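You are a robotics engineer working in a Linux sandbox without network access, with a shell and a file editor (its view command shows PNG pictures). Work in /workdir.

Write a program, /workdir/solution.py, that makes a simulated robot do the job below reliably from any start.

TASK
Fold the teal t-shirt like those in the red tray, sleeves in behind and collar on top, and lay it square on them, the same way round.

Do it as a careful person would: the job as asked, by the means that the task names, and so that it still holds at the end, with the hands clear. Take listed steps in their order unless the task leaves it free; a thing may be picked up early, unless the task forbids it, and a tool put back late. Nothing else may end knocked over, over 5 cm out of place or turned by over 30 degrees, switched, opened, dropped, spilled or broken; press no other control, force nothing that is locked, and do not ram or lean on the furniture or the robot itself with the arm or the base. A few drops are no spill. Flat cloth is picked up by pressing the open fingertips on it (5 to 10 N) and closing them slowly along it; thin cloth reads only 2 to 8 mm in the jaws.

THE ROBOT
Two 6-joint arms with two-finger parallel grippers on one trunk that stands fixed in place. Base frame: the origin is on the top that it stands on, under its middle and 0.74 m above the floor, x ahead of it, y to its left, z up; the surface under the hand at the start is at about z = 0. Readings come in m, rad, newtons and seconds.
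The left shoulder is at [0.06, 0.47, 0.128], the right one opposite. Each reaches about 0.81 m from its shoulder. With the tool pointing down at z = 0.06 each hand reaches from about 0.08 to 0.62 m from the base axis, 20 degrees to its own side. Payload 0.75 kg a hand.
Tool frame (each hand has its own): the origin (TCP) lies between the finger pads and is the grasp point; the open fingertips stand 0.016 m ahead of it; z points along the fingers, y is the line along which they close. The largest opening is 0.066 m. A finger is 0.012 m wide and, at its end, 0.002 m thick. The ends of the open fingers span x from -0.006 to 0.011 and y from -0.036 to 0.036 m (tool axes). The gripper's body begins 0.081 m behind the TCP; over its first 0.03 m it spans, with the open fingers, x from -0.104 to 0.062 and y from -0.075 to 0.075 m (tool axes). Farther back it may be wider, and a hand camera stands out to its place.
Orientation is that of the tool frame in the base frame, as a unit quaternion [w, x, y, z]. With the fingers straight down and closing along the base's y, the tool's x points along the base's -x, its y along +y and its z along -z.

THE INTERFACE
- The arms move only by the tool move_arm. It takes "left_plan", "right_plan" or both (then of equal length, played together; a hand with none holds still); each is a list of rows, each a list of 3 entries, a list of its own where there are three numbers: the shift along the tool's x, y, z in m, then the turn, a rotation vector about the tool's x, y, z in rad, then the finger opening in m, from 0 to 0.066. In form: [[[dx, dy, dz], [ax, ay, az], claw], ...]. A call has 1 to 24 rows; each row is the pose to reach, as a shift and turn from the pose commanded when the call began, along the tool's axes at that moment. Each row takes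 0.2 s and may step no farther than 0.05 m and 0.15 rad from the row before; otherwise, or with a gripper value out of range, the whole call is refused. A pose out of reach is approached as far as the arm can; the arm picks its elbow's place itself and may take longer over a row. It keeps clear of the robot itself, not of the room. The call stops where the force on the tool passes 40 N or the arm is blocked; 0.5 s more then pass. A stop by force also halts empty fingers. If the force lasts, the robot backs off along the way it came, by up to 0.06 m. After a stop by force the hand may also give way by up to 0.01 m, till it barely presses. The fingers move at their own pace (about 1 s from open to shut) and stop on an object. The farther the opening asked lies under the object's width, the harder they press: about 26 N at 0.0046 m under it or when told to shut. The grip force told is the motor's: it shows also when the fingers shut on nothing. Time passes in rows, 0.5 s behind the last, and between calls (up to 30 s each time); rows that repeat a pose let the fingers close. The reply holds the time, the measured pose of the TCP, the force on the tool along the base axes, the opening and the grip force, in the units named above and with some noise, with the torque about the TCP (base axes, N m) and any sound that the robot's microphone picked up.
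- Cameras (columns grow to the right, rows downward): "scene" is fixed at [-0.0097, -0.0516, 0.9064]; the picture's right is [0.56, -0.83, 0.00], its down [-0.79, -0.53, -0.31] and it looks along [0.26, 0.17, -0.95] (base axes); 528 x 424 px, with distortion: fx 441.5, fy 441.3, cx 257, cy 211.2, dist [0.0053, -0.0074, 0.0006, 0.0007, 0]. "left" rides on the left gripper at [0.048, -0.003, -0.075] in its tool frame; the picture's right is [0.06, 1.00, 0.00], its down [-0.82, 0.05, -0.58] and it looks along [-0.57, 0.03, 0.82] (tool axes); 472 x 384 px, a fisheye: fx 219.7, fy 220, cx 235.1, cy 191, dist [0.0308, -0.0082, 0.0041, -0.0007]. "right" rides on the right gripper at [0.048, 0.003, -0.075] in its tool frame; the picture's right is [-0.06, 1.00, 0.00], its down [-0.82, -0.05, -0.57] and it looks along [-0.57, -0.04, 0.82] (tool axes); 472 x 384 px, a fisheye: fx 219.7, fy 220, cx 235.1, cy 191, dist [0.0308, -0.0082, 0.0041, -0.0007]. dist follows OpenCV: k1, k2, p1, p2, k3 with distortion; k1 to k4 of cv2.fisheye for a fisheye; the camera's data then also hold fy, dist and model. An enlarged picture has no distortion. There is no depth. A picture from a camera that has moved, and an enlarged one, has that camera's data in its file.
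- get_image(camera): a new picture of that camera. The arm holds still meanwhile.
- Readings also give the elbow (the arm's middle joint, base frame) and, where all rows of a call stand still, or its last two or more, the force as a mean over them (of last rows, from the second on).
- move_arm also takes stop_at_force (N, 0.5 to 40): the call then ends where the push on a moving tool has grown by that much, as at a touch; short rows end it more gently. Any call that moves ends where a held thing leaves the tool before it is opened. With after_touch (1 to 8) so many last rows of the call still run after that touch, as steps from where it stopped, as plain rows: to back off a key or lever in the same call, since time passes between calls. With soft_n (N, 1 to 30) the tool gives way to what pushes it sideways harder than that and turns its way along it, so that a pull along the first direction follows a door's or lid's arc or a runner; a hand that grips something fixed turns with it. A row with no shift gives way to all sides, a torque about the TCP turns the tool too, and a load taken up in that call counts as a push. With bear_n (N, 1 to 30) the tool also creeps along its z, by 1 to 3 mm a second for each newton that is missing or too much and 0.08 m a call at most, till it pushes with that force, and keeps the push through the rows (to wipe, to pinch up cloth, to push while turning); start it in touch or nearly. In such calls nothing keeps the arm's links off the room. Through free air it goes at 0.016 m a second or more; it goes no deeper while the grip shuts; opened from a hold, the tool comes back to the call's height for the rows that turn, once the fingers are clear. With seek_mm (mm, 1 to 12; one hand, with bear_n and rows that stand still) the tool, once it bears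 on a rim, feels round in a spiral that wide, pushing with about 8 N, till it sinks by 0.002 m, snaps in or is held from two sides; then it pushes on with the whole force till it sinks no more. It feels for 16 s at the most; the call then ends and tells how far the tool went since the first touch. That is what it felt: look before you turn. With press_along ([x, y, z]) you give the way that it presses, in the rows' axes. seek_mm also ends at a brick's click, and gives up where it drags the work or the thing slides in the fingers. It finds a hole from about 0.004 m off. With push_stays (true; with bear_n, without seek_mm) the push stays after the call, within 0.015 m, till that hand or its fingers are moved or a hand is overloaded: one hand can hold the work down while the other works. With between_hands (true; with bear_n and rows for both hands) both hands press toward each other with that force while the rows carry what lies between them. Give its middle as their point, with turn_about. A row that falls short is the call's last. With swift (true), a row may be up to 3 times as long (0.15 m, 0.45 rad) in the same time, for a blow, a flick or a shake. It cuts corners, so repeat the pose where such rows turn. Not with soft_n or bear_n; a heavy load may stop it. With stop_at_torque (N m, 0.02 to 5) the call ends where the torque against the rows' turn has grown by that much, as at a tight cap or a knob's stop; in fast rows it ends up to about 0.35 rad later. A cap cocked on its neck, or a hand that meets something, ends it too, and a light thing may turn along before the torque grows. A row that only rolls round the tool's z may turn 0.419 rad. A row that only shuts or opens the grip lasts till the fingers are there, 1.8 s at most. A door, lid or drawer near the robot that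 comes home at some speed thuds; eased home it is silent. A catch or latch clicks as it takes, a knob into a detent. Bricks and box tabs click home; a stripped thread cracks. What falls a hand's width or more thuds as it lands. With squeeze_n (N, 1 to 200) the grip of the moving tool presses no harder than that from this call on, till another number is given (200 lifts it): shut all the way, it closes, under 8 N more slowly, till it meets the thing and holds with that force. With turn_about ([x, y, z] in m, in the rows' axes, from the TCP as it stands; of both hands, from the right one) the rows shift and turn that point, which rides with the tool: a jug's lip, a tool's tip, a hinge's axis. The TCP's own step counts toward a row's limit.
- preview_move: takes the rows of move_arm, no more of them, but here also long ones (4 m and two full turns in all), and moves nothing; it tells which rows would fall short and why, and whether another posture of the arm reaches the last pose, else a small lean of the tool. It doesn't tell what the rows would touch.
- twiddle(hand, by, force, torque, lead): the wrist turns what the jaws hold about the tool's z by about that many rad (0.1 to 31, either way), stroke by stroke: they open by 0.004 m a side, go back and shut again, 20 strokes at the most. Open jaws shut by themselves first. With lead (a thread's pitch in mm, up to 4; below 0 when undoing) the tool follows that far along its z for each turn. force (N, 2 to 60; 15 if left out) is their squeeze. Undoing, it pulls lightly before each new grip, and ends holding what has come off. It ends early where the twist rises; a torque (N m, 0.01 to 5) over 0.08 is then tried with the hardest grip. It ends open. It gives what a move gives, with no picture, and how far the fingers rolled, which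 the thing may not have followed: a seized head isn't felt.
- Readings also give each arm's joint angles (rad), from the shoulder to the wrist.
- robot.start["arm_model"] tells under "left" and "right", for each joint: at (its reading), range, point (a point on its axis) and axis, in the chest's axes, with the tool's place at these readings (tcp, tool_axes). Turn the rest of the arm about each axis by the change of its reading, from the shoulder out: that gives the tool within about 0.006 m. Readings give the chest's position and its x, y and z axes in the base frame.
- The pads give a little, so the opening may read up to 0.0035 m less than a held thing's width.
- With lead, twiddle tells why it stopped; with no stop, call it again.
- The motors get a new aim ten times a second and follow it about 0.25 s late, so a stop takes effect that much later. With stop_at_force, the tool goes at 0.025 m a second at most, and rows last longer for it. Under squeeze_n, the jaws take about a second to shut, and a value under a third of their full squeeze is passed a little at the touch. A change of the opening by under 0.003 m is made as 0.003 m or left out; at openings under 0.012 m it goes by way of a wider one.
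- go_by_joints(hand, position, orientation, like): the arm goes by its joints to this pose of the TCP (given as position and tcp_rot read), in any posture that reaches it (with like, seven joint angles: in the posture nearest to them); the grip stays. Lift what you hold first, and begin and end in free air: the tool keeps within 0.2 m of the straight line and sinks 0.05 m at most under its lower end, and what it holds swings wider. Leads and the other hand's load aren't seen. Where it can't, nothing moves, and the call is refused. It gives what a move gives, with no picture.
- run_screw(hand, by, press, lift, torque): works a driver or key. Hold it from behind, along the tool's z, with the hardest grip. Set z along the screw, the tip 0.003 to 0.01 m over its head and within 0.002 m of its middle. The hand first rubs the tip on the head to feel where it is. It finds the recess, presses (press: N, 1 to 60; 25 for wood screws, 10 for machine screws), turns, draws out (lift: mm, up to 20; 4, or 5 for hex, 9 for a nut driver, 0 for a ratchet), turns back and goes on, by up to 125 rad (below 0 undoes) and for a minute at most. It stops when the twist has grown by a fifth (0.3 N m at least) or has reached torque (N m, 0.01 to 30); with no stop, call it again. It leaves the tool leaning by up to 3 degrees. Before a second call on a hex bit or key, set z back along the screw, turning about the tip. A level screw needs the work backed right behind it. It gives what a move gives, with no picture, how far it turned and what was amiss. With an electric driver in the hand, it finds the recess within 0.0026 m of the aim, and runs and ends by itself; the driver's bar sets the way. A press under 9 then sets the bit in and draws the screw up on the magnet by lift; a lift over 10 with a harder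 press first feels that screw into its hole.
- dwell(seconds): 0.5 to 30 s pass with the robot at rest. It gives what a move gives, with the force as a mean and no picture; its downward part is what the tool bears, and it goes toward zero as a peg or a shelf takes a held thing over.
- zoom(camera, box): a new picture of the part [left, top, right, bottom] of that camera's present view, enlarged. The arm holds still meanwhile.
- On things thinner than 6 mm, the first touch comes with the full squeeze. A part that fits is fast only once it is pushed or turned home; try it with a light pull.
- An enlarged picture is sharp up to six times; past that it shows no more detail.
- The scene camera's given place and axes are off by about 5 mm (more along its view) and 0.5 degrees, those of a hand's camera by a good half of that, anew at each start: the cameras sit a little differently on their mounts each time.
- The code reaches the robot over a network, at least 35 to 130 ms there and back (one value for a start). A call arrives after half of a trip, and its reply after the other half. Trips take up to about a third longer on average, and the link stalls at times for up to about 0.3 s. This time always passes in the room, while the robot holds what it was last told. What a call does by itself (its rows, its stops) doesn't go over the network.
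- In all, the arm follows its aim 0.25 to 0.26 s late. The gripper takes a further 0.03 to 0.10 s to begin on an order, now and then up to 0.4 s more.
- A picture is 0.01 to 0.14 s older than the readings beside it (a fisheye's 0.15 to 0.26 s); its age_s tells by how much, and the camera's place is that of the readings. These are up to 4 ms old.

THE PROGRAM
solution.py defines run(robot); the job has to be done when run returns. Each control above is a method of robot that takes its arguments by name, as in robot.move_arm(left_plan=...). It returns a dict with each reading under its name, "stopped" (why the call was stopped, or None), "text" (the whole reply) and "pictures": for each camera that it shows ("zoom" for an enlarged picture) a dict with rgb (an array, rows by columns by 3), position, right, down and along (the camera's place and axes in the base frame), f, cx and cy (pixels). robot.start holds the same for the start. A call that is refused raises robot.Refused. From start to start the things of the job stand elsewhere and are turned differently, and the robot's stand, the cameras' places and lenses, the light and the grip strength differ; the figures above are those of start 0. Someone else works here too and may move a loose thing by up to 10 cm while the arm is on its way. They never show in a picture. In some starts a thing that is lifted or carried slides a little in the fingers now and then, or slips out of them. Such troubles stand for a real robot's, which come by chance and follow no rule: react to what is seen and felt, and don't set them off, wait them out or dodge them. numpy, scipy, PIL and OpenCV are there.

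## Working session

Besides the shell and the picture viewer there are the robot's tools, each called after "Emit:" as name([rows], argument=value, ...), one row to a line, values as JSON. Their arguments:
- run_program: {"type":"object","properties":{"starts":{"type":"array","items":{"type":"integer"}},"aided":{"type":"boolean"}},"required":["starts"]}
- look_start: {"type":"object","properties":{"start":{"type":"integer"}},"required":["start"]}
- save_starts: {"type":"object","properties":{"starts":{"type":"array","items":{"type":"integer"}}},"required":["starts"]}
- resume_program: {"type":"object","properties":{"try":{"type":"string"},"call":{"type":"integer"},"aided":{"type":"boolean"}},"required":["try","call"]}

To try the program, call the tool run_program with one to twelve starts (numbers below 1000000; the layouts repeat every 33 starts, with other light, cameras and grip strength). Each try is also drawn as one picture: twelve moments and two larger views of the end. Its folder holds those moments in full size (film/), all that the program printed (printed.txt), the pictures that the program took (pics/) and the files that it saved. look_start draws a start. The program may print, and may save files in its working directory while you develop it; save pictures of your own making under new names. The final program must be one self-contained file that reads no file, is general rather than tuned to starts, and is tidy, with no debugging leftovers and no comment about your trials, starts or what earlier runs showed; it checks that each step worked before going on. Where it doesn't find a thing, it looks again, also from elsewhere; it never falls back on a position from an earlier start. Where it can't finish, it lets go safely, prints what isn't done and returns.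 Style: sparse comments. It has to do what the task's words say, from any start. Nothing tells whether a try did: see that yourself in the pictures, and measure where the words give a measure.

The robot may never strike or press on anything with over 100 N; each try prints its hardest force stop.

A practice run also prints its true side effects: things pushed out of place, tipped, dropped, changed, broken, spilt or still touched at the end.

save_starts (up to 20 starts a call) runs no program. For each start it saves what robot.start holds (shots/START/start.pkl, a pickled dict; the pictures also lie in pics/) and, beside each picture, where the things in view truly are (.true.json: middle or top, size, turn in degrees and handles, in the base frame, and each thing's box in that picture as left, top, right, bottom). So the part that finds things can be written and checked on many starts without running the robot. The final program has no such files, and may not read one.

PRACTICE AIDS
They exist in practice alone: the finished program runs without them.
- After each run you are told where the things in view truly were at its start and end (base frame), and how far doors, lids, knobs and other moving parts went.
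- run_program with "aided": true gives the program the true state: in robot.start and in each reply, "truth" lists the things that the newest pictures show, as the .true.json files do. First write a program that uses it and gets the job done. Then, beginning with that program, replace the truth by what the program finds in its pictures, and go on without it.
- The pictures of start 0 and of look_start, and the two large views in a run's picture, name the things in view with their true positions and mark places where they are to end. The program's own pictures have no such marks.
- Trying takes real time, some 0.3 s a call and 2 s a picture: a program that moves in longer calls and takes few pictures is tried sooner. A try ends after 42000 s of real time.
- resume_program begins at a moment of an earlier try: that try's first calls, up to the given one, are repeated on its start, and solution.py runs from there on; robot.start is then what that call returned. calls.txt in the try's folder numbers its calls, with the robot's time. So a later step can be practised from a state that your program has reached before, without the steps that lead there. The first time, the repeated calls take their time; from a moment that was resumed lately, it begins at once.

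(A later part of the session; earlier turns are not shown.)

```bash
cd /workdir && for d in 304 312 297; do echo == $d; grep -E "^  (rim|TRAY|tray)|^LOOK (folded|pile)|SETB|RESET" runs/020_start$d/log.txt | cut -c1-170 | sed -E 's/\[[-0-9. ]{60,}\]//' ; done | head -150
```

```text
== 304
  tray [ 0.179 -0.209] 12.2  [472, 461] 0.97
  TRAY err [-6.973  6.249] 0.2 [0.186, -0.215, 0.007] -78.0
  rim [-0.08   0.142] [ 0.36 -0.26] 0.3 38 0.008849313371842957
  tray [ 0.356 -0.25 ] 29.2  [447, 466] 0.91
  TRAY err [-7.659 10.463] 0.2 [0.364, -0.26, 0.007] -61.0
  rim [0.08  0.142] [ 0.36 -0.26] 1.15 35 0.005020975754883805
  tray [ 0.361 -0.261] 91.7  [488, 486] 0.99
  TRAY err [-10.347   3.903] 0.7 [0.371, -0.265, 0.007] 1.0
  rim [0.08  0.142] [ 0.36 -0.26] 1.15 49 -0.00037753810812782285
  tray [ 0.362 -0.248] 154.4  [445, 446] 0.9
  TRAY err [-7.376  9.838] 0.4 [0.369, -0.258, 0.007] 64.0
  rim [-0.08   0.142] [ 0.34 -0.35] 0.53 38 -0.011456133503198032
  tray [ 0.34  -0.341] 4.0  [479, 449] 0.98
  TRAY err [-8.504  9.087] 0.0 [0.349, -0.35, 0.007] 94.0
LOOK folded 0.0417 1 bundle [0.267 0.087] 2.8 [0.189 0.221] 0.008 -0.016 0.0041 {'top_z': 0.046, 'lies_open': 0.28}
  tray [ 0.341 -0.34 ] 4.0  [467, 447] 0.96
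  TRAY err [-8.484 10.072] 0.0 [0.349, -0.35, 0.007] 94.0
  rim [-0.08   0.142] [ 0.36  -0.175] -0.09 35 -0.013061434087148882
  tray [ 0.339 -0.342] 3.9  [452, 446] 0.93
  TRAY err [-9.716  7.714] -0.1 [0.349, -0.35, 0.007] 94.0
  rim [-0.08   0.142] [ 0.36  -0.175] -0.09 39 -0.01438614791995313
  tray [ 0.341 -0.34 ] 4.0  [470, 447] 0.96
  TRAY err [-8.238  9.701] 0.0 [0.349, -0.35, 0.007] 94.0
  rim [-0.08   0.142] [ 0.36  -0.175] -0.09 36 -0.012241663311299417
  tray [ 0.34  -0.343] 3.9  [459, 447] 0.94
  TRAY err [-9.315  6.976] -0.1 [0.349, -0.35, 0.007] 94.0
  rim [-0.08   0.142] [ 0.36  -0.175] -0.09 38 -0.013901797739175853
  tray [ 0.34  -0.341] 3.9  [470, 450] 0.97
  TRAY err [-9.274  9.408] -0.1 [0.349, -0.35, 0.007] 94.0
  rim [-0.08   0.142] [ 0.36  -0.175] -0.09 36 -0.014208016588068986
  tray [ 0.34  -0.341] 4.0  [462, 447] 0.95
  TRAY err [-8.987  9.208] 0.0 [0.349, -0.35, 0.007] 94.0
  rim [-0.08   0.142] [ 0.36  -0.175] -0.09 40 -0.013510898606325955
  tray [ 0.34 -0.34] 4.0  [474, 450] 0.97
  TRAY err [-8.574  9.893] 0.0 [0.349, -0.35, 0.007] 94.0
  rim [-0.08   0.142] [ 0.36  -0.175] -0.09 37 -0.013250040442860128
  tray [ 0.34  -0.339] 4.0  [478, 450] 0.98
  TRAY err [-8.802 10.949] 0.0 [0.349, -0.35, 0.007] 94.0
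  rim [-0.08   0.142] [ 0.36  -0.175] -0.09 36 -0.012729453245980654
  tray [ 0.341 -0.34 ] 4.1  [479, 448] 0.98
  TRAY err [-8.456  9.801] 0.1 [0.349, -0.35, 0.007] 94.0
  rim [-0.08   0.142] [ 0.36  -0.175] -0.09 35 -0.012345039860858192
  tray [ 0.341 -0.34 ] 4.0  [471, 447] 0.97
  TRAY err [-7.851  9.923] 0.0 [0.349, -0.35, 0.007] 94.0
  rim [-0.08   0.142] [ 0.36  -0.175] -0.09 38 -0.012091306166484572
  tray [ 0.339 -0.341] 4.0  [475, 448] 0.98
  TRAY err [-9.842  8.852] -0.0 [0.349, -0.35, 0.007] 94.0
  rim [-0.08   0.142] [ 0.36  -0.175] -0.09 39 -0.014723908087491272
  tray [ 0.339 -0.343] 3.9  [462, 448] 0.95
  TRAY err [-10.292   7.393] -0.1 [0.349, -0.35, 0.007] 94.0
  rim [-0.08   0.142] [ 0.36  -0.175] -0.09 38 -0.014850334042883703
  tray [ 0.34 -0.34] 4.0  [472, 447] 0.97
  TRAY err [-8.808  9.748] -0.0 [0.349, -0.35, 0.007] 94.0
  rim [-0.08   0.142] [ 0.36  -0.175] -0.09 38 -0.013350795864025336
  tray [ 0.341 -0.34 ] 4.0  [470, 446] 0.97
  TRAY err [-7.589 10.073] 0.0 [0.349, -0.35, 0.007] 94.0
  rim [-0.08   0.142] [ 0.36  -0.175] -0.09 35 -0.011264393741674567
  tray [ 0.338 -0.343] 3.9  [455, 447] 0.93
  TRAY err [-10.832   7.335] -0.1 [0.349, -0.35, 0.007] 94.0
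SETBACK the tray could not be slid into place 537.1 None
  tray [ 0.34 -0.34] 4.0  [474, 448] 0.97
  TRAY err [-9.036 10.202] -0.0 [0.349, -0.35, 0.007] 94.0
LOOK folded 0.0418 1 bundle [0.268 0.088] -3.9 [0.192 0.216] 0.012 -0.022 0.0051 {'top_z': 0.043, 'lies_open': 0.29}
  tray [ 0.341 -0.34 ] 4.1  [467, 447] 0.96
  TRAY err [-8.384 10.319] 0.1 [0.349, -0.35, 0.007] 94.0
  rim [-0.08   0.142] [ 0.36  -0.189] -0.09 36 -0.01224985078058019
   RESET time_s: 862.2
  tray [ 0.335 -0.33 ] 3.0  [466, 485] 0.96
  TRAY err [-8.11   8.687] 0.0 [0.343, -0.339, 0.007] 93.0
  rim [-0.08   0.142] [ 0.36  -0.189] -0.07 39 -0.01242447105461758
  tray [ 0.358 -0.203] 176.1  [452, 492] 0.92
  TRAY err [-10.196   8.28 ] 0.1 [0.368, -0.211, 0.007] 86.0
LOOK pile 0.0411 1 INSPECT [-0.     0.005] 3.5 [0.19  0.215] off 0.016 out 0.014 {'top_z': 0.086, 'lies_open': 0.28}
  rim [-0.08   0.142] [ 0.36 -0.26] -1.15 39 -0.01494067175348246
  tray [ 0.359 -0.271] 113.2  [353, 382] 0.72
  TRAY err [-5.657  6.875] 0.2 [0.365, -0.278, 0.007] 23.0
  rim [-0.08   0.142] [ 0.36 -0.26] -1.15 38 -0.005541919199607739
  tray [ 0.349 -0.261] 50.5  [206, 351] 0.42
  TRAY err [-9.806 13.994] -0.5 [0.359, -0.275, 0.007] -39.0
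  rim [-0.08   0.142] [ 0.36 -0.26] -0.75 30 -0.00039192191625531114
  tray [ 0.349 -0.279] 11.2  [272, 482] 0.56
  TRAY err [-7.598  6.483] 0.2 [0.357, -0.285, 0.007] -79.0
  rim [-0.08   0.142] [ 0.185 -0.195] 0.02 40 0.009239738757524221
  tray [ 0.188 -0.199] 11.4  [314, 486] 0.64
  TRAY err [-9.566  4.23 ] 0.4 [0.198, -0.203, 0.007] -79.0
== 312
  tray [ 0.181 -0.216] 10.2  [431, 440] 0.88
  TRAY err [-0.569  1.055] -0.8 [0.182, -0.217, 0.007] -79.0
  rim [-0.08   0.142] [ 0.36 -0.26] 0.3 39 0.0020969291252194155
  tray [ 0.354 -0.248] 24.3  [408, 278] 0.82
  TRAY err [-3.442  1.978] -0.7 [0.357, -0.25, 0.007] -65.0
  rim [0.08  0.142] [ 0.36 -0.26] 1.15 40 0.0022434491865999245
  tray [ 0.356 -0.269] 84.1  [443, 229] 0.91
  TRAY err [ 1.313 -6.254] -0.9 [0.355, -0.263, 0.007] -5.0
  rim [0.08  0.142] [ 0.36 -0.26] 1.15 40 0.0005320208205301519
  tray [ 0.353 -0.272] 144.3  [382, 234] 0.77
  TRAY err [-6.83  -1.469] -0.7 [0.36, -0.271, 0.007] 55.0
  rim [-0.08   0.142] [ 0.34 -0.35] 0.7 36 -0.0070613788368760755
  tray [ 0.344 -0.353] 0.5  [436, 188] 0.89
  TRAY err [-0.405 -3.445] -0.5 [0.344, -0.35, 0.007] 91.0
SETBACK the shirt could not be laid flat 375.1 None
  tray [ 0.342 -0.355] 0.4  [417, 190] 0.86
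  TRAY err [-2.43  -4.616] -0.6 [0.344, -0.35, 0.007] 91.0
LOOK folded 0.0423 1 bundle [0.241 0.053] -9.2 [0.191 0.221] 0.008 -0.017 0.0046 {'top_z': 0.048, 'lies_open': 0.29}
  tray [ 0.344 -0.351] 0.5  [444, 190] 0.91
  TRAY err [-0.447 -1.485] -0.5 [0.344, -0.35, 0.007] 91.0
  rim [-0.08   0.142] [ 0.36  -0.225] -0.01 47 -0.00042510378799753834
  tray [ 0.355 -0.241] 175.9  [421, 333] 0.86
  TRAY err [-2.381 -0.732] -1.1 [0.357, -0.24, 0.007] 87.0
LOOK pile 0.042 3 INSPECT [-0.006  0.005] 10.4 [0.198 0.212] off 0.031 out 0.006 {'top_z': 0.091, 'lies_open': 0.29}
  rim [-0.08   0.142] [ 0.36 -0.26] -1.15 45 -0.004936120675089667
  tray [ 0.348 -0.263] 109.8  [204, 249] 0.42
  TRAY err [-8.476  1.764] -1.2 [0.356, -0.265, 0.007] 21.0
  rim [-0.08   0.142] [ 0.36 -0.26] -1.15 37 -0.007776041525733163
  tray [ 0.35  -0.265] 47.2  [146, 208] 0.29
  TRAY err [-10.444  -1.117] -0.8 [0.36, -0.264, 0.007] -42.0
  rim [-0.08   0.142] [ 0.36 -0.26] -0.73 33 0.00589802802834416
   RESET time_s: 590.8
  tray [ 0.361 -0.285] 13.5  [190, 214] 0.38
  tray [ 0.361 -0.286] 13.5  [180, 214] 0.36
  tray [ 0.357 -0.281] 13.5  [207, 214] 0.42
  tray [ 0.361 -0.286] 13.5  [206, 214] 0.42
  tray [ 0.357 -0.281] 193.5  [192, 214] 0.39
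  tray [ 0.363 -0.286] 13.5  [171, 214] 0.34
  tray [ 0.357 -0.282] 193.5  [187, 214] 0.38
  tray [ 0.36  -0.285] 13.5  [166, 214] 0.34
  tray [ 0.355 -0.274] 13.3  [234, 214] 0.46
  tray [ 0.361 -0.285] 13.5  [196, 214] 0.39
== 297
  tray [ 0.156 -0.225] 171.6  [470, 490] 0.96
  TRAY err [-4.066  8.547] -0.4 [0.16, -0.234, 0.007] -98.0
  rim [-0.08   0.142] [ 0.36 -0.26] -0.3 50 -0.001057038333699939
  tray [ 0.34  -0.262] 159.0  [409, 381] 0.83
  TRAY err [-1.645  8.535] -0.0 [0.342, -0.271, 0.007] -111.0
  rim [-0.08   0.142] [ 0.36 -0.26] -1.15 42 0.0009618391090666367
  tray [ 0.338 -0.247] 99.0  [425, 434] 0.87
  TRAY err [-0.195  6.527] 0.0 [0.338, -0.254, 0.007] -171.0
  rim [-0.08   0.142] [ 0.36 -0.26] -1.15 41 -0.004389889889909265
  tray [ 0.358 -0.241] 37.6  [393, 375] 0.8
  TRAY err [-3.674  7.188] -0.4 [0.362, -0.248, 0.007] 128.0
  rim [-0.08   0.142] [ 0.34 -0.35] -0.74 36 0.003060568318260043
  tray [ 0.349 -0.34 ] 0.8  [477, 305] 0.97
  TRAY err [0.064 4.086] -0.2 [0.349, -0.344, 0.007] 91.0
SETBACK the shirt could not be laid flat 344.7 None
  tray [ 0.349 -0.341] 0.9  [452, 305] 0.93
  TRAY err [0.055 3.428] -0.1 [0.349, -0.344, 0.007] 91.0
SETBACK the shirt could not be laid flat 632.1 None
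  tray [ 0.349 -0.339] 0.9  [441, 304] 0.91
  TRAY err [0.183 4.741] -0.1 [0.349, -0.344, 0.007] 91.0
```

```bash
cd /workdir; ls; ls runs | tail -30; wc -l src/*.py exp/common3.py; cat build.sh
```

```text
build.sh
exp
old
pics
runs
shots
solution.py
src
start0
tmp
016_start179
016_start182
016_start194
017_start200
017_start204
017_start207
017_start212
017_start215
017_start227
018_start233
018_start237
018_start240
018_start245
018_start248
018_start260
019_start264
019_start265
019_start267
019_start269
019_start271
019_start272
019_start279
019_start283
019_start292
020_start297
020_start299
020_start304
020_start305
020_start309
020_start312
  144 src/base0.py
   19 src/dev.py
  177 src/hands.py
  421 src/job.py
  185 src/motion.py
   83 src/tray.py
  254 src/vision.py
   23 exp/common3.py
 1306 total
#!/bin/bash
cd /workdir; cat src/motion.py src/dev.py src/vision.py src/tray.py src/hands.py "$@" > solution.py
```

```bash
cd /workdir; cat src/job.py
```

```text
FOLD = 0.092
RIM_GRIP = np.array([0.08, 0.142])
INWARD, INWARD_LEAN = {"left": -np.pi / 2, "right": np.pi / 2}, 0.42
ON_PILE = PILE_TOP + 0.016
PATIENCE, LAST_START = 750, 1100


def by_side(first, second, leftward=(0, 1)):
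    """Deals two things, each beginning with a place, to the left and the right hand."""
    return dict(zip(HANDS, sorted((first, second), key=lambda thing: -thing[0] @ leftward)))


def arc(start, end, rise, low):
    return [(at(start + (end - start) * (1 - np.cos(t)) / 2, low * t / np.pi + rise * np.sin(t)), None)
            for t in np.linspace(0, np.pi, 9)[1:]]


def over(frame, *way):
    """A way for both hands along the frame's middle line, from (up, height) or (up, height, tilt)."""
    return [(frame.point((0, up)), height, wrap(frame.turn, np.pi), sum(tilt)) for up, height, *tilt in way]


def side_edge(view, frame, side, up):
    return side * frame.local(view.edge(frame.point((0, up)), side * frame.across))[0]


def midway(view, frame, ups):
    return np.mean([view.edge(frame.point((0, up)), side * frame.across) for up in ups for side in (1, -1)], axis=0)


def middle_line(view, low, high):
    """The frame at the hem that runs through both places on the cloth."""
    line = Frame(low, angle(high - low))
    hem = [line.local(view.edge(line.point((across, 0)), -line.up))[1] for across in np.arange(-2, 3) * 0.02]
    return Frame(line.point((0, np.median(hem))), line.turn)


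def find_neck(view, frame):
    points = TOP_PART[np.abs(TOP_PART[:, 0]) < 0.07]
    found = least_squares(lambda q: np.r_[sample(view.depth, frame.point(points + q)), 0.3 * q], [0.0, 0.0],
                          loss="soft_l1", f_scale=0.003, x_scale=0.01)
    return frame.point(found.x + [0, LENGTH])


def loose_hem(view, frame, side):
    """How far up to take this side of the hem; None if it is turned in."""
    return next((up for up in (0.06, 0.03) if side_edge(view, frame, side, up) > FOLD + 0.025), None)


def loose_sleeve(view, frame, side):
    """How far up to take this sleeve, or what else still stands out on its side; None if all is turned in."""
    points = frame.local(view.cloth) * [side, 1]
    points = points[(points[:, 1] > 0.1) & (points[:, 1] < 0.39)]
    widest = points[:, 0].max()
    if widest > HALF:
        return np.clip(points[points[:, 0] > widest - 0.03, 1].mean() - 0.02, 0.255, 0.3)
    return min(points[points[:, 0] > widest - 0.01, 1].mean(), 0.36) if widest > FOLD + 0.036 else None


def near_foot(frame):
    return np.linalg.norm(frame.origin - SHOULDER[nearer(frame.origin)][:2]) < 0.31


class Job(Hands):
    tray = home = lay = None
    side = 1

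    def expect(self, fine, complaint):
        """Begins again over a flaw while there is time for that."""
        if not fine:
            if self.reading["time_s"] < PATIENCE:
                raise Setback(complaint)
            print("Not as it should be:", complaint)

    def find_tray(self):
        """Finds the tray anew, with its frame pointing to the pile's collars."""
        self.park()
        scene, spots = self.picture("scene"), list(LOOKOUTS)
        rim = rim_points(scene)
        if self.tray is not None:
            spots.insert(0, self.tray.origin)
        elif len(rim) > 60:
            spots.insert(0, np.array(cv2.minAreaRect(rim.astype(np.float32))[0]))
        for spot in spots:
            for _ in range(2):
                frame, picture, share = fit_tray([self.peer(spot, 0.35), scene])
                if frame is None:
                    break
                expected = (self.tray is not None and np.linalg.norm(frame.origin - self.tray.origin) < 0.06
                            and abs(wrap(frame.turn - self.tray.turn, np.pi)) < 0.4)
                if share > (0.25 if expected else 0.5):
                    ends = [frame, Frame(frame.origin, frame.turn + np.pi)]
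                    self.tray = max(ends, key=lambda end: neckline(picture, end, PILE_TOP)
                                    if self.tray is None else end.up @ self.tray.up)
                    terr(self.tray)  #DEV
                    return
                spot = frame.origin
        raise Setback("the red tray was not found")

    def stroke(self, place, turn):
        """Takes the tray by the rim at its collar end, slides its middle to place and turns it."""
        tray, hand = self.tray, nearer(self.tray.origin)
        goal, way = Frame(place, tray.turn + turn), tray.local(place) + [turn * RIM_GRIP[1], 0]

        def awkward(p):
            room = min(np.linalg.norm(frame.point(p) - SHOULDER[hand][:2]) for frame in (tray, goal))
            return abs(p[0] * (way[1] + abs(way[0]) / 2) - p[1] * way[0]) + 2 * max(0.18 - room, 0)

        spot = min(RIM_GRIP, RIM_GRIP * [-1, 1], key=awkward)
        rot = pinch_pose(hand, tray.point(spot), tray.up)
        if rot is None:
            raise Setback("the tray's rim is out of reach")
        swing = wrap(heading(hand, goal.point(spot)) - heading(hand, tray.point(spot)))
        if abs(roll(hand, tray.point(spot), rot) + turn - swing) > 2.5:
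            rot = rot @ spin([0, 0, np.pi])

        def pose(share, height, claw=None):
            frame = Frame(tray.origin + share * (place - tray.origin), tray.turn + share * turn)
            turned_rot = spin([0, 0, share * turn]) @ rot
            return at(frame.point(spot), height) - turned_rot @ TIP, turned_rot, claw

        self.park([other for other in HANDS if other != hand])
        if not self.move({hand: [self.rise(hand, 0.13), pose(0, 0.14, 0.032), pose(0, 0.09)]}):
            return
        rim = tray.local(rim_points(self.picture(hand))) - spot
        rim = rim[(np.abs(rim) < [0.04, 0.03]).all(axis=1), 1] - (TRAY[1] / 2 - spot[1])
        log('  rim', spot, place, round(turn, 2), len(rim), np.median(rim) if len(rim) else None)  #DEV
        if len(rim) < 12 or abs(np.median(rim)) > 0.018:
            return
        spot = spot + [0, 0.6 * np.median(rim)]
        self.home = self.home or tray
        if self.move({hand: [pose(0, 0.03), pose(0, 0.001)]}, step=0.03):
            self.move({hand: [(self.place(hand) + [0, 0, 0.001], None, None)]})
            self.grip([hand], 0.0, 200)
            if self.holding([hand]) and self.move({hand: [pose(i / 4, 0.006) for i in range(5)]}, step=0.025):
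                self.tray = goal
        self.release([hand], 0.018)

    def slide_tray(self, goal, slack):
        """Slides the tray to goal; it is turned only where its corners stay clear of the arm's foot."""
        for _ in range(14):
            turn = wrap(goal.turn - self.tray.turn)
            if np.linalg.norm(goal.origin - self.tray.origin) < slack and abs(turn) < 7 * slack:
                return
            wide = abs(turn) > (0.25 if near_foot(goal) and self.tray.up[0] > 0 else 0.7)
            limit = 0.3 if near_foot(self.tray) and wide else 1.15
            self.stroke(np.array([0.36, self.side * 0.26]) if wide else goal.origin,
                        np.clip(turn + np.clip(turn / 3, -0.08, 0.08), -limit, limit))
            self.find_tray()
        raise Setback("the tray could not be slid into place")

    def make_room(self):
        if (self.side * self.tray.point(TRAY * CORNERS)[:, 1]).min() < 0.165 or self.tray.up[0] > -0.7:
            self.slide_tray(Frame((np.clip(self.tray.origin[0], 0.34, 0.38), self.side * 0.35), np.pi), 0.035)

    def put_tray_back(self):
        if self.home is not None:
            away = unit(self.home.origin - SHOULDER[nearer(self.home.origin)][:2]) * near_foot(self.home)
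            self.slide_tray(Frame(self.home.origin + 0.015 * away, self.home.turn), 0.023)

    def string_out(self, hand):
        """Lays what hangs from one hand down in a line toward the robot."""
        y = self.lay.origin[1] + SIDE[hand] * 0.03
        here, rot = self.tip(hand), upright(heading(hand, (0.3, y)))
        self.carry({hand: [(at(here, max(here[2], 0.38)), None)] + [
            (np.array([x, y, z]), rot) for x, z in ((0.46, 0.44), (0.43, 0.33), (0.3, 0.15), (0.17, 0.015))]})
        self.release([hand], 0.04)

    def let_go(self):
        """Sets down what is still held and clears the hands."""
        shut = [hand for hand in HANDS if self.claw[hand] == 0]
        bearer = [hand for hand in shut if self.holding([hand]) and self.tip(hand)[2] > 0.1
                  and hand not in self.astray][:1]
        others = [hand for hand in shut if hand not in bearer]
        if others:
            self.release(others, 0.04)
        self.park([hand for hand in HANDS if hand not in bearer])
        for hand in bearer:
            self.string_out(hand)

    def draw_out(self):
        """Lifts the shirt with one hand from wherever it lies, on the table or on the pile, and strings it out."""
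        view = self.survey(0.008)
        raised = beyond(self.tray, TRAY, view.cloth.mean(axis=0)) < 0
        if raised:
            view = self.survey(ON_PILE)
        room = -beyond(self.tray, PILE, GRID) if raised else beyond(self.tray, TRAY, GRID)
        spots = GRID[(view.depth > 0.02) & (room > 0.03) & (beyond(Frame((0.32, 0), 0), (0.8, 0.36), GRID) < 0)]
        if not len(spots):
            raise Setback("the shirt lies out of reach")
        spot = spots[np.argmax(np.linalg.norm(spots - view.cloth.mean(axis=0), axis=1))]
        hand = nearer(spot)
        self.pinch(view, {hand: (spot, along(heading(hand, spot) + np.pi / 2))}, 0.04, PILE_TOP * raised, 0.13)
        self.string_out(hand)

    def spread(self, view, ends):
        """Lifts the shirt by two ends, draws it taut and lays it away from the robot."""
        spots = []
        for end in ends:
            inward = unit(view.cloth[np.linalg.norm(view.cloth - end, axis=1) < 0.04].mean(axis=0) - end)
            spots.append((end + 0.024 * inward, along(angle(inward) + np.pi / 2)))
        if beyond(self.tray, TRAY, np.array([spot for spot, _ in spots])).min() < 0.01:
            raise Missed("the cloth lies on the tray")
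        self.pinch(view, by_side(*spots), 0.04, clear=0.13, lean=0.15)
        gap, yaws = min(np.linalg.norm(spots[0][0] - spots[1][0]), 0.44), dict.fromkeys(HANDS, 0.0)
        self.tow(gap, yaws, over(self.lay, (0.18, 0.2), (0.09, 0.4)))
        fault(self, 'slip1')  #DEV
        while gap < 0.425:
            gap += 0.04 if gap < 0.37 else 0.02
            self.tow(gap, yaws, over(self.lay, (0.09, 0.4)))
            if np.linalg.norm(self.aim["left"] - self.aim["right"]) \
                    - np.linalg.norm(self.place("left") - self.place("right")) > 0.019:
                break
        self.tow(gap - 0.015, yaws, over(self.lay, (0.085, 0.35), (0.12, 0.28), (0.2, 0.18), (0.375, 0.014)))
        self.release(HANDS, 0.04)

    def lay_by_hem(self, view, frame, way, leftward):
        """Hangs the shirt by the corners of its hem and lays it down along the way."""
        outline, spots = frame.local(view.outline), []
        for side in (1, -1):
            corner = outline[np.argmax(outline @ [side, -1])]
            up = frame.local(view.edge(frame.point((corner[0] - side * 0.02, 0.05)), -frame.up))[1] + 0.008
            spots.append((frame.point((side * (side_edge(view, frame, side, up + 0.02) - 0.01), up)), frame.across))
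        self.pinch(view, by_side(*spots, leftward), 0.032, lean=-0.3 if frame.origin[0] < 0.12 else 0)
        facing, yaws = self.grasp_line()
        if V.get('fault') == 'slip2': self.tow(2 * HALF - 0.034, yaws, [(frame.point((0, 0.14)), 0.2, facing, 0)] + way[:1]); fault(self, 'slip2')  #DEV
        self.tow(2 * HALF - 0.034, yaws, [(frame.point((0, 0.14)), 0.2, facing, 0)] + way)
        self.release(HANDS)

    def flatten(self):
        """Brings the shirt flat and face down with its hem toward the robot; gives the view and its frame."""
        lengthwise = over(self.lay, (0.32, 0.475), (0.45, 0.445), (0.41, 0.345), (0.25, 0.155),
                          (0.09, 0.035, 0.15), (0.008, 0.008, 0.3))
        turned_over = [(np.array([0.31, -self.side * y]), z, self.side * np.pi / 2, 0) for y, z in (
            (0.05, 0.475), (0.19, 0.44), (0.19, 0.3), (0.11, 0.14), (0.02, 0.04), (-0.04, 0.008))]
        done, misses = ["heaped"], 0
        for _ in range(12):
            view = self.survey(0.008 if done[-1] == "heaped" else 0.004)
            frame, share = find_hem(view)
            seen(self, view, 's', 'hem', share, done)  #DEV
            if share > 0.7:
                whole = fit(view, frame, np.r_[HEM_PART, TOP_PART])
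                flat = np.percentile(misfit(view, whole, TOP_PART), 70) < 0.012 and whole.up @ self.lay.up > 0.97
                motif = view.layer(lambda picture: colours(picture)["yellow"])[view.depth > 0.03].sum() * CELL ** 2
                log('flat', np.percentile(misfit(view, whole, TOP_PART), 70), 'sun', motif, whole.origin, whole.turn)  #DEV
                face_up = flat and motif > 0.0004
                if flat and not face_up and np.linalg.norm(whole.origin - self.lay.origin) < 0.04:
                    return view, whole
            try:
                if misses == 2:
                    self.draw_out()
                    done.append("heaped")
                elif share > 0.7 and done[-3:] != ["laid"] * 3:
                    self.lay_by_hem(view, frame, turned_over if face_up else lengthwise,
                                    (self.side, 0) if done[-1] == "turned over" else (0, 1))
                    done.append("turned over" if face_up else "laid")
                else:
                    # After a spread, what hung lowest is a corner of the shirt.
                    low = view.outline[np.argmin(view.outline @ self.lay.up)]
                    far = view.outline[np.argmax(np.linalg.norm(view.outline - low, axis=1))]
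                    self.spread(view, (low, far) if done[-1] == "spread" else find_ends(view))
                    done.append("spread")
                misses = 0
            except Missed as e:
                log('MISSED', e)  #DEV
                misses = (misses + 1) % 3
                self.let_go()
        raise Setback("the shirt could not be laid flat")

    def turn_in(self, view, frame, side, up):
        """Takes the side's edge at that height and turns it over the fold line."""
        hand, edge = HANDS[::side][0], side_edge(view, frame, side, up)
        bite, slant = (0.03, 0.01) if up > 0.2 else (0.024, 0.0)
        start = frame.point((side * (edge - bite / 2 + 0.004), up))
        end = frame.point((side * (2 * FOLD - edge + 0.016), up + slant))
        shift = self.pinch(view, {hand: (start, frame.across)}, bite + 0.008)
        self.carry({hand: arc(self.tip(hand)[:2], end + shift, 0.33 * np.linalg.norm(end - start), 0.016)}, step=0.035)
        log('  pull', side, np.array([edge, up]), frame.local(end), frame.local(self.reached(hand) - shift), self.holding([hand]))  #DEV
        self.release([hand], 0.02)

    def fold_down(self, view, strip):
        """Lifts the shoulders, which draws the strip out, and lays them just beyond the hem."""
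        across = np.clip(min(side_edge(view, strip, side, 0.38) for side in (1, -1)) - 0.014, 0.058, 0.075)
        tops = [strip.local(view.edge(strip.point((side * across, 0.35)), strip.up))[1] for side in (1, -1)]
        top, slant = np.mean(tops) - 0.012, np.clip((tops[0] - tops[1]) / 2, -0.008, 0.008)
        spots = [(strip.point((side * across, top + side * slant)), strip.up) for side in (1, -1)]
        shift = self.pinch(view, by_side(*spots), 0.044, lean=INWARD_LEAN, tilt=0.06 * at(strip.across, 0))
        gap, line = self.gap() + 0.002, Frame(strip.origin + shift, strip.turn)
        self.tow(gap, INWARD, over(line, (top + 0.005, 0.05, 0.06), (top + 0.02, 0.19)), INWARD_LEAN, 0.035)
        lifted, panel = View(self.picture("scene"), 0.006), Frame(strip.point((0, 0.115)), strip.turn)
        if not np.any(beyond(Frame(strip.point((0, 0.17)), strip.turn), (0.24, 0.16), lifted.cut) < 0):
            hem = strip.local(lifted.edge(strip.point((0, 0.22)), -strip.up))[1]
            if abs(hem - 0.12) > 0.06:
                raise Setback("the strip did not follow its shoulders")
            panel = middle_line(lifted, midway(lifted, strip, (hem + 0.025, hem + 0.05)),
                                midway(lifted, strip, (hem + 0.12, hem + 0.15)))
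        log('drag', 'tops', np.array(tops), 'gap', gap, 'panel', strip.local(panel.origin), wrap(panel.turn - strip.turn))  #DEV
        line = Frame(panel.point((0, -0.025)) + shift, panel.turn)
        self.tow(gap, INWARD, over(line, (0.23, 0.19), (0.12, 0.145), (0.035, 0.075, -0.3), (0, 0.028, -0.3)),
                 INWARD_LEAN, 0.04)
        self.release(HANDS, 0.03)

    def fold(self, view, frame):
        """Turns in the corners of the hem, then the sleeves, and folds the strip in half."""
        for _ in range(8):
            if sample(view.depth, frame.point([(0, 0.06), (0, 0.2), (0, 0.37)])).min() < 0.025:
                raise Setback("the shirt no longer lies straight")
            pulls = {side: loose_hem(view, frame, side) for side in (1, -1)}
            if not any(pulls.values()):
                frame = middle_line(view, midway(view, frame, (0.03, 0.06, 0.09)), find_neck(view, frame))
                pulls = {side: loose_sleeve(view, frame, side) for side in (1, -1)}
            edges(view, frame)  #DEV
            try:
                if not any(pulls.values()):
                    halves = [side_edge(view, frame, side, up) for side in (1, -1) for up in np.arange(0.03, 0.37, 0.03)]
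                    self.expect(min(halves) > FOLD - 0.026, "a side is turned in too far")
                    fault(self, 'strip')  #DEV
                    return self.fold_down(view, frame)
                for side, up in pulls.items():
                    if up:
                        self.turn_in(view, frame, side, up)
                view = self.survey(0.006)
            except Missed as e:
                log('MISSED', e)  #DEV
                self.let_go()
                old, view = view, self.survey(0.006)
                moved = view.cloth.mean(axis=0) - old.cloth.mean(axis=0)
                frame = follow(old, frame, view, Frame(frame.origin + moved, frame.turn))[0]
            seen(self, view, 'f')  #DEV
        raise Setback("the sides would not stay turned in")

    def draw_onto_pile(self, view):
        """Draws the bundle onto the pile by its fold; its open end trails all the way, which keeps it shut."""
        bundle, (_, length) = rectangle(view.outline, self.lay.turn)
        spots = [(view.edge(bundle.point((across, 0)), bundle.up) - 0.008 * bundle.up, bundle.up)
                 for across in (0.068, -0.068)]
        shift = self.pinch(view, by_side(*spots), 0.04, lean=INWARD_LEAN)
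        gap, pile = self.gap() + 0.002, tray_in(view.pictures[0], self.tray)
        line = Frame(pile.origin + shift, pile.turn)
        self.tow(gap, INWARD, over(bundle, (length / 2 - 0.03, 0.07), (length / 2 - 0.125, 0.125))
                 + over(Frame(line.origin + [0, self.side * 0.03], line.turn), (0.17, 0.14)), INWARD_LEAN, 0.035)
        fault(self, 'slip3')  #DEV
        self.tow(gap, INWARD, over(line, (0.08, 0.185), (0.02, 0.17), (-0.045, 0.09)), INWARD_LEAN, 0.03)
        for to_go, up, height in ((0.053, -0.08, 0.031), (0.018, -0.098, 0.024)):
            guess = Frame(pile.point((0, to_go)), pile.turn + np.pi)
            now, share = follow(view, bundle, View(self.picture("scene"), ON_PILE), guess)
            aside, skew = np.clip(pile.local(now.origin)[0], -0.03, 0.03), np.clip(now.turn - guess.turn, -0.15, 0.15)
            log('  steer', up, pile.local(now.origin) - [0, to_go], round(np.degrees(skew), 1), 'share', round(share, 2))  #DEV
            trust = np.clip((share - 0.2) / 0.15, 0, 1) * (np.linalg.norm(now.origin - guess.origin) < 0.06)
            line = Frame(line.point((-trust * aside, 0)), line.turn - 0.7 * trust * skew)
            self.tow(gap, INWARD, over(line, (up, PILE_TOP + height)), INWARD_LEAN, 0.02)
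        self.release(HANDS, 0.03)

    def stack(self):
        """Checks the folded shirt, brings the tray next to it and lays it on the pile."""
        view = self.survey(0.012)
        bundle, size = rectangle(view.outline, self.lay.turn)
        stray = beyond(bundle, size, view.outline)
        seen(self, view, 'folded', 'bundle', bundle.origin, np.degrees(bundle.turn).round(1), size, stray.max().round(3), stray.min().round(3), stray.std().round(4))  #DEV
        self.expect(np.abs(size - PILE).max() < 0.026 and stray.max() < 0.02 and stray.std() < 0.01,
                    "the folded shirt is not square")
        fault(self, 'bundle')  #DEV
        self.find_tray()
        self.slide_tray(Frame((0.36, self.side * ((self.side * view.outline[:, 1]).max() + 0.165)), np.pi), 0.025)
        for _ in range(3):
            try:
                view = self.survey(0.012)
                seen(self, view, 'bundle')  #DEV
                return self.draw_onto_pile(view)
            except Missed as e:
                log('MISSED', e)  #DEV
                self.let_go()
        raise Setback("the folded shirt could not be picked up")

    def inspect(self):
        view = self.survey(ON_PILE)
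        pile = tray_in(view.pictures[0], self.tray)
        shirt, size = rectangle(view.outline, pile.turn)
        off = np.abs(pile.local(shirt.point(size * CORNERS)) - PILE * CORNERS).max()
        seen(self, view, 'pile', 'INSPECT', pile.local(shirt.origin), np.degrees(wrap(shirt.turn - pile.turn)).round(1), size, 'off', off.round(3), 'out', beyond(shirt, size, view.outline).max().round(3)); final(self)  #DEV
        fault(self, 'pile')  #DEV
        self.expect(off < 0.032 and beyond(shirt, size, view.outline).max() < 0.022,
                    "the shirt does not lie square on the pile")

    def fold_and_stack(self):
        self.find_tray()
        self.side = SIDE[nearer(self.tray.origin)]
        self.lay = Frame((0.08, -self.side * 0.085), 0)
        for attempt in range(6):
            try:
                if attempt:
                    self.find_tray()
                    if np.mean(beyond(self.tray, TRAY, self.survey(0.008).cloth) < 0) > 0.05:
                        self.draw_out()
                self.make_room()
                self.fold(*self.flatten())
                self.stack()
                return self.inspect()
            except Setback as setback:
                log('SETBACK', setback, self.reading['time_s'], self.reading['stopped'])  #DEV
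                print("Setback:", setback)
                self.let_go()
                if self.reading["time_s"] > V.get('limit', LAST_START):
                    break
        raise Setback("the shirt is not folded and stacked")


def run(robot):
    job = Job(robot)
    begin(job)  #DEV
    for step in (job.fold_and_stack, job.put_tray_back):
        try:
            step()
        except (Setback, robot.Refused, ValueError, cv2.error) as trouble:
            log('GAVE UP', __import__('traceback').format_exc())  #DEV
            print("Not done:", trouble)
            job.let_go()
    job.park()
    if job.tray: final(job)  #DEV
```

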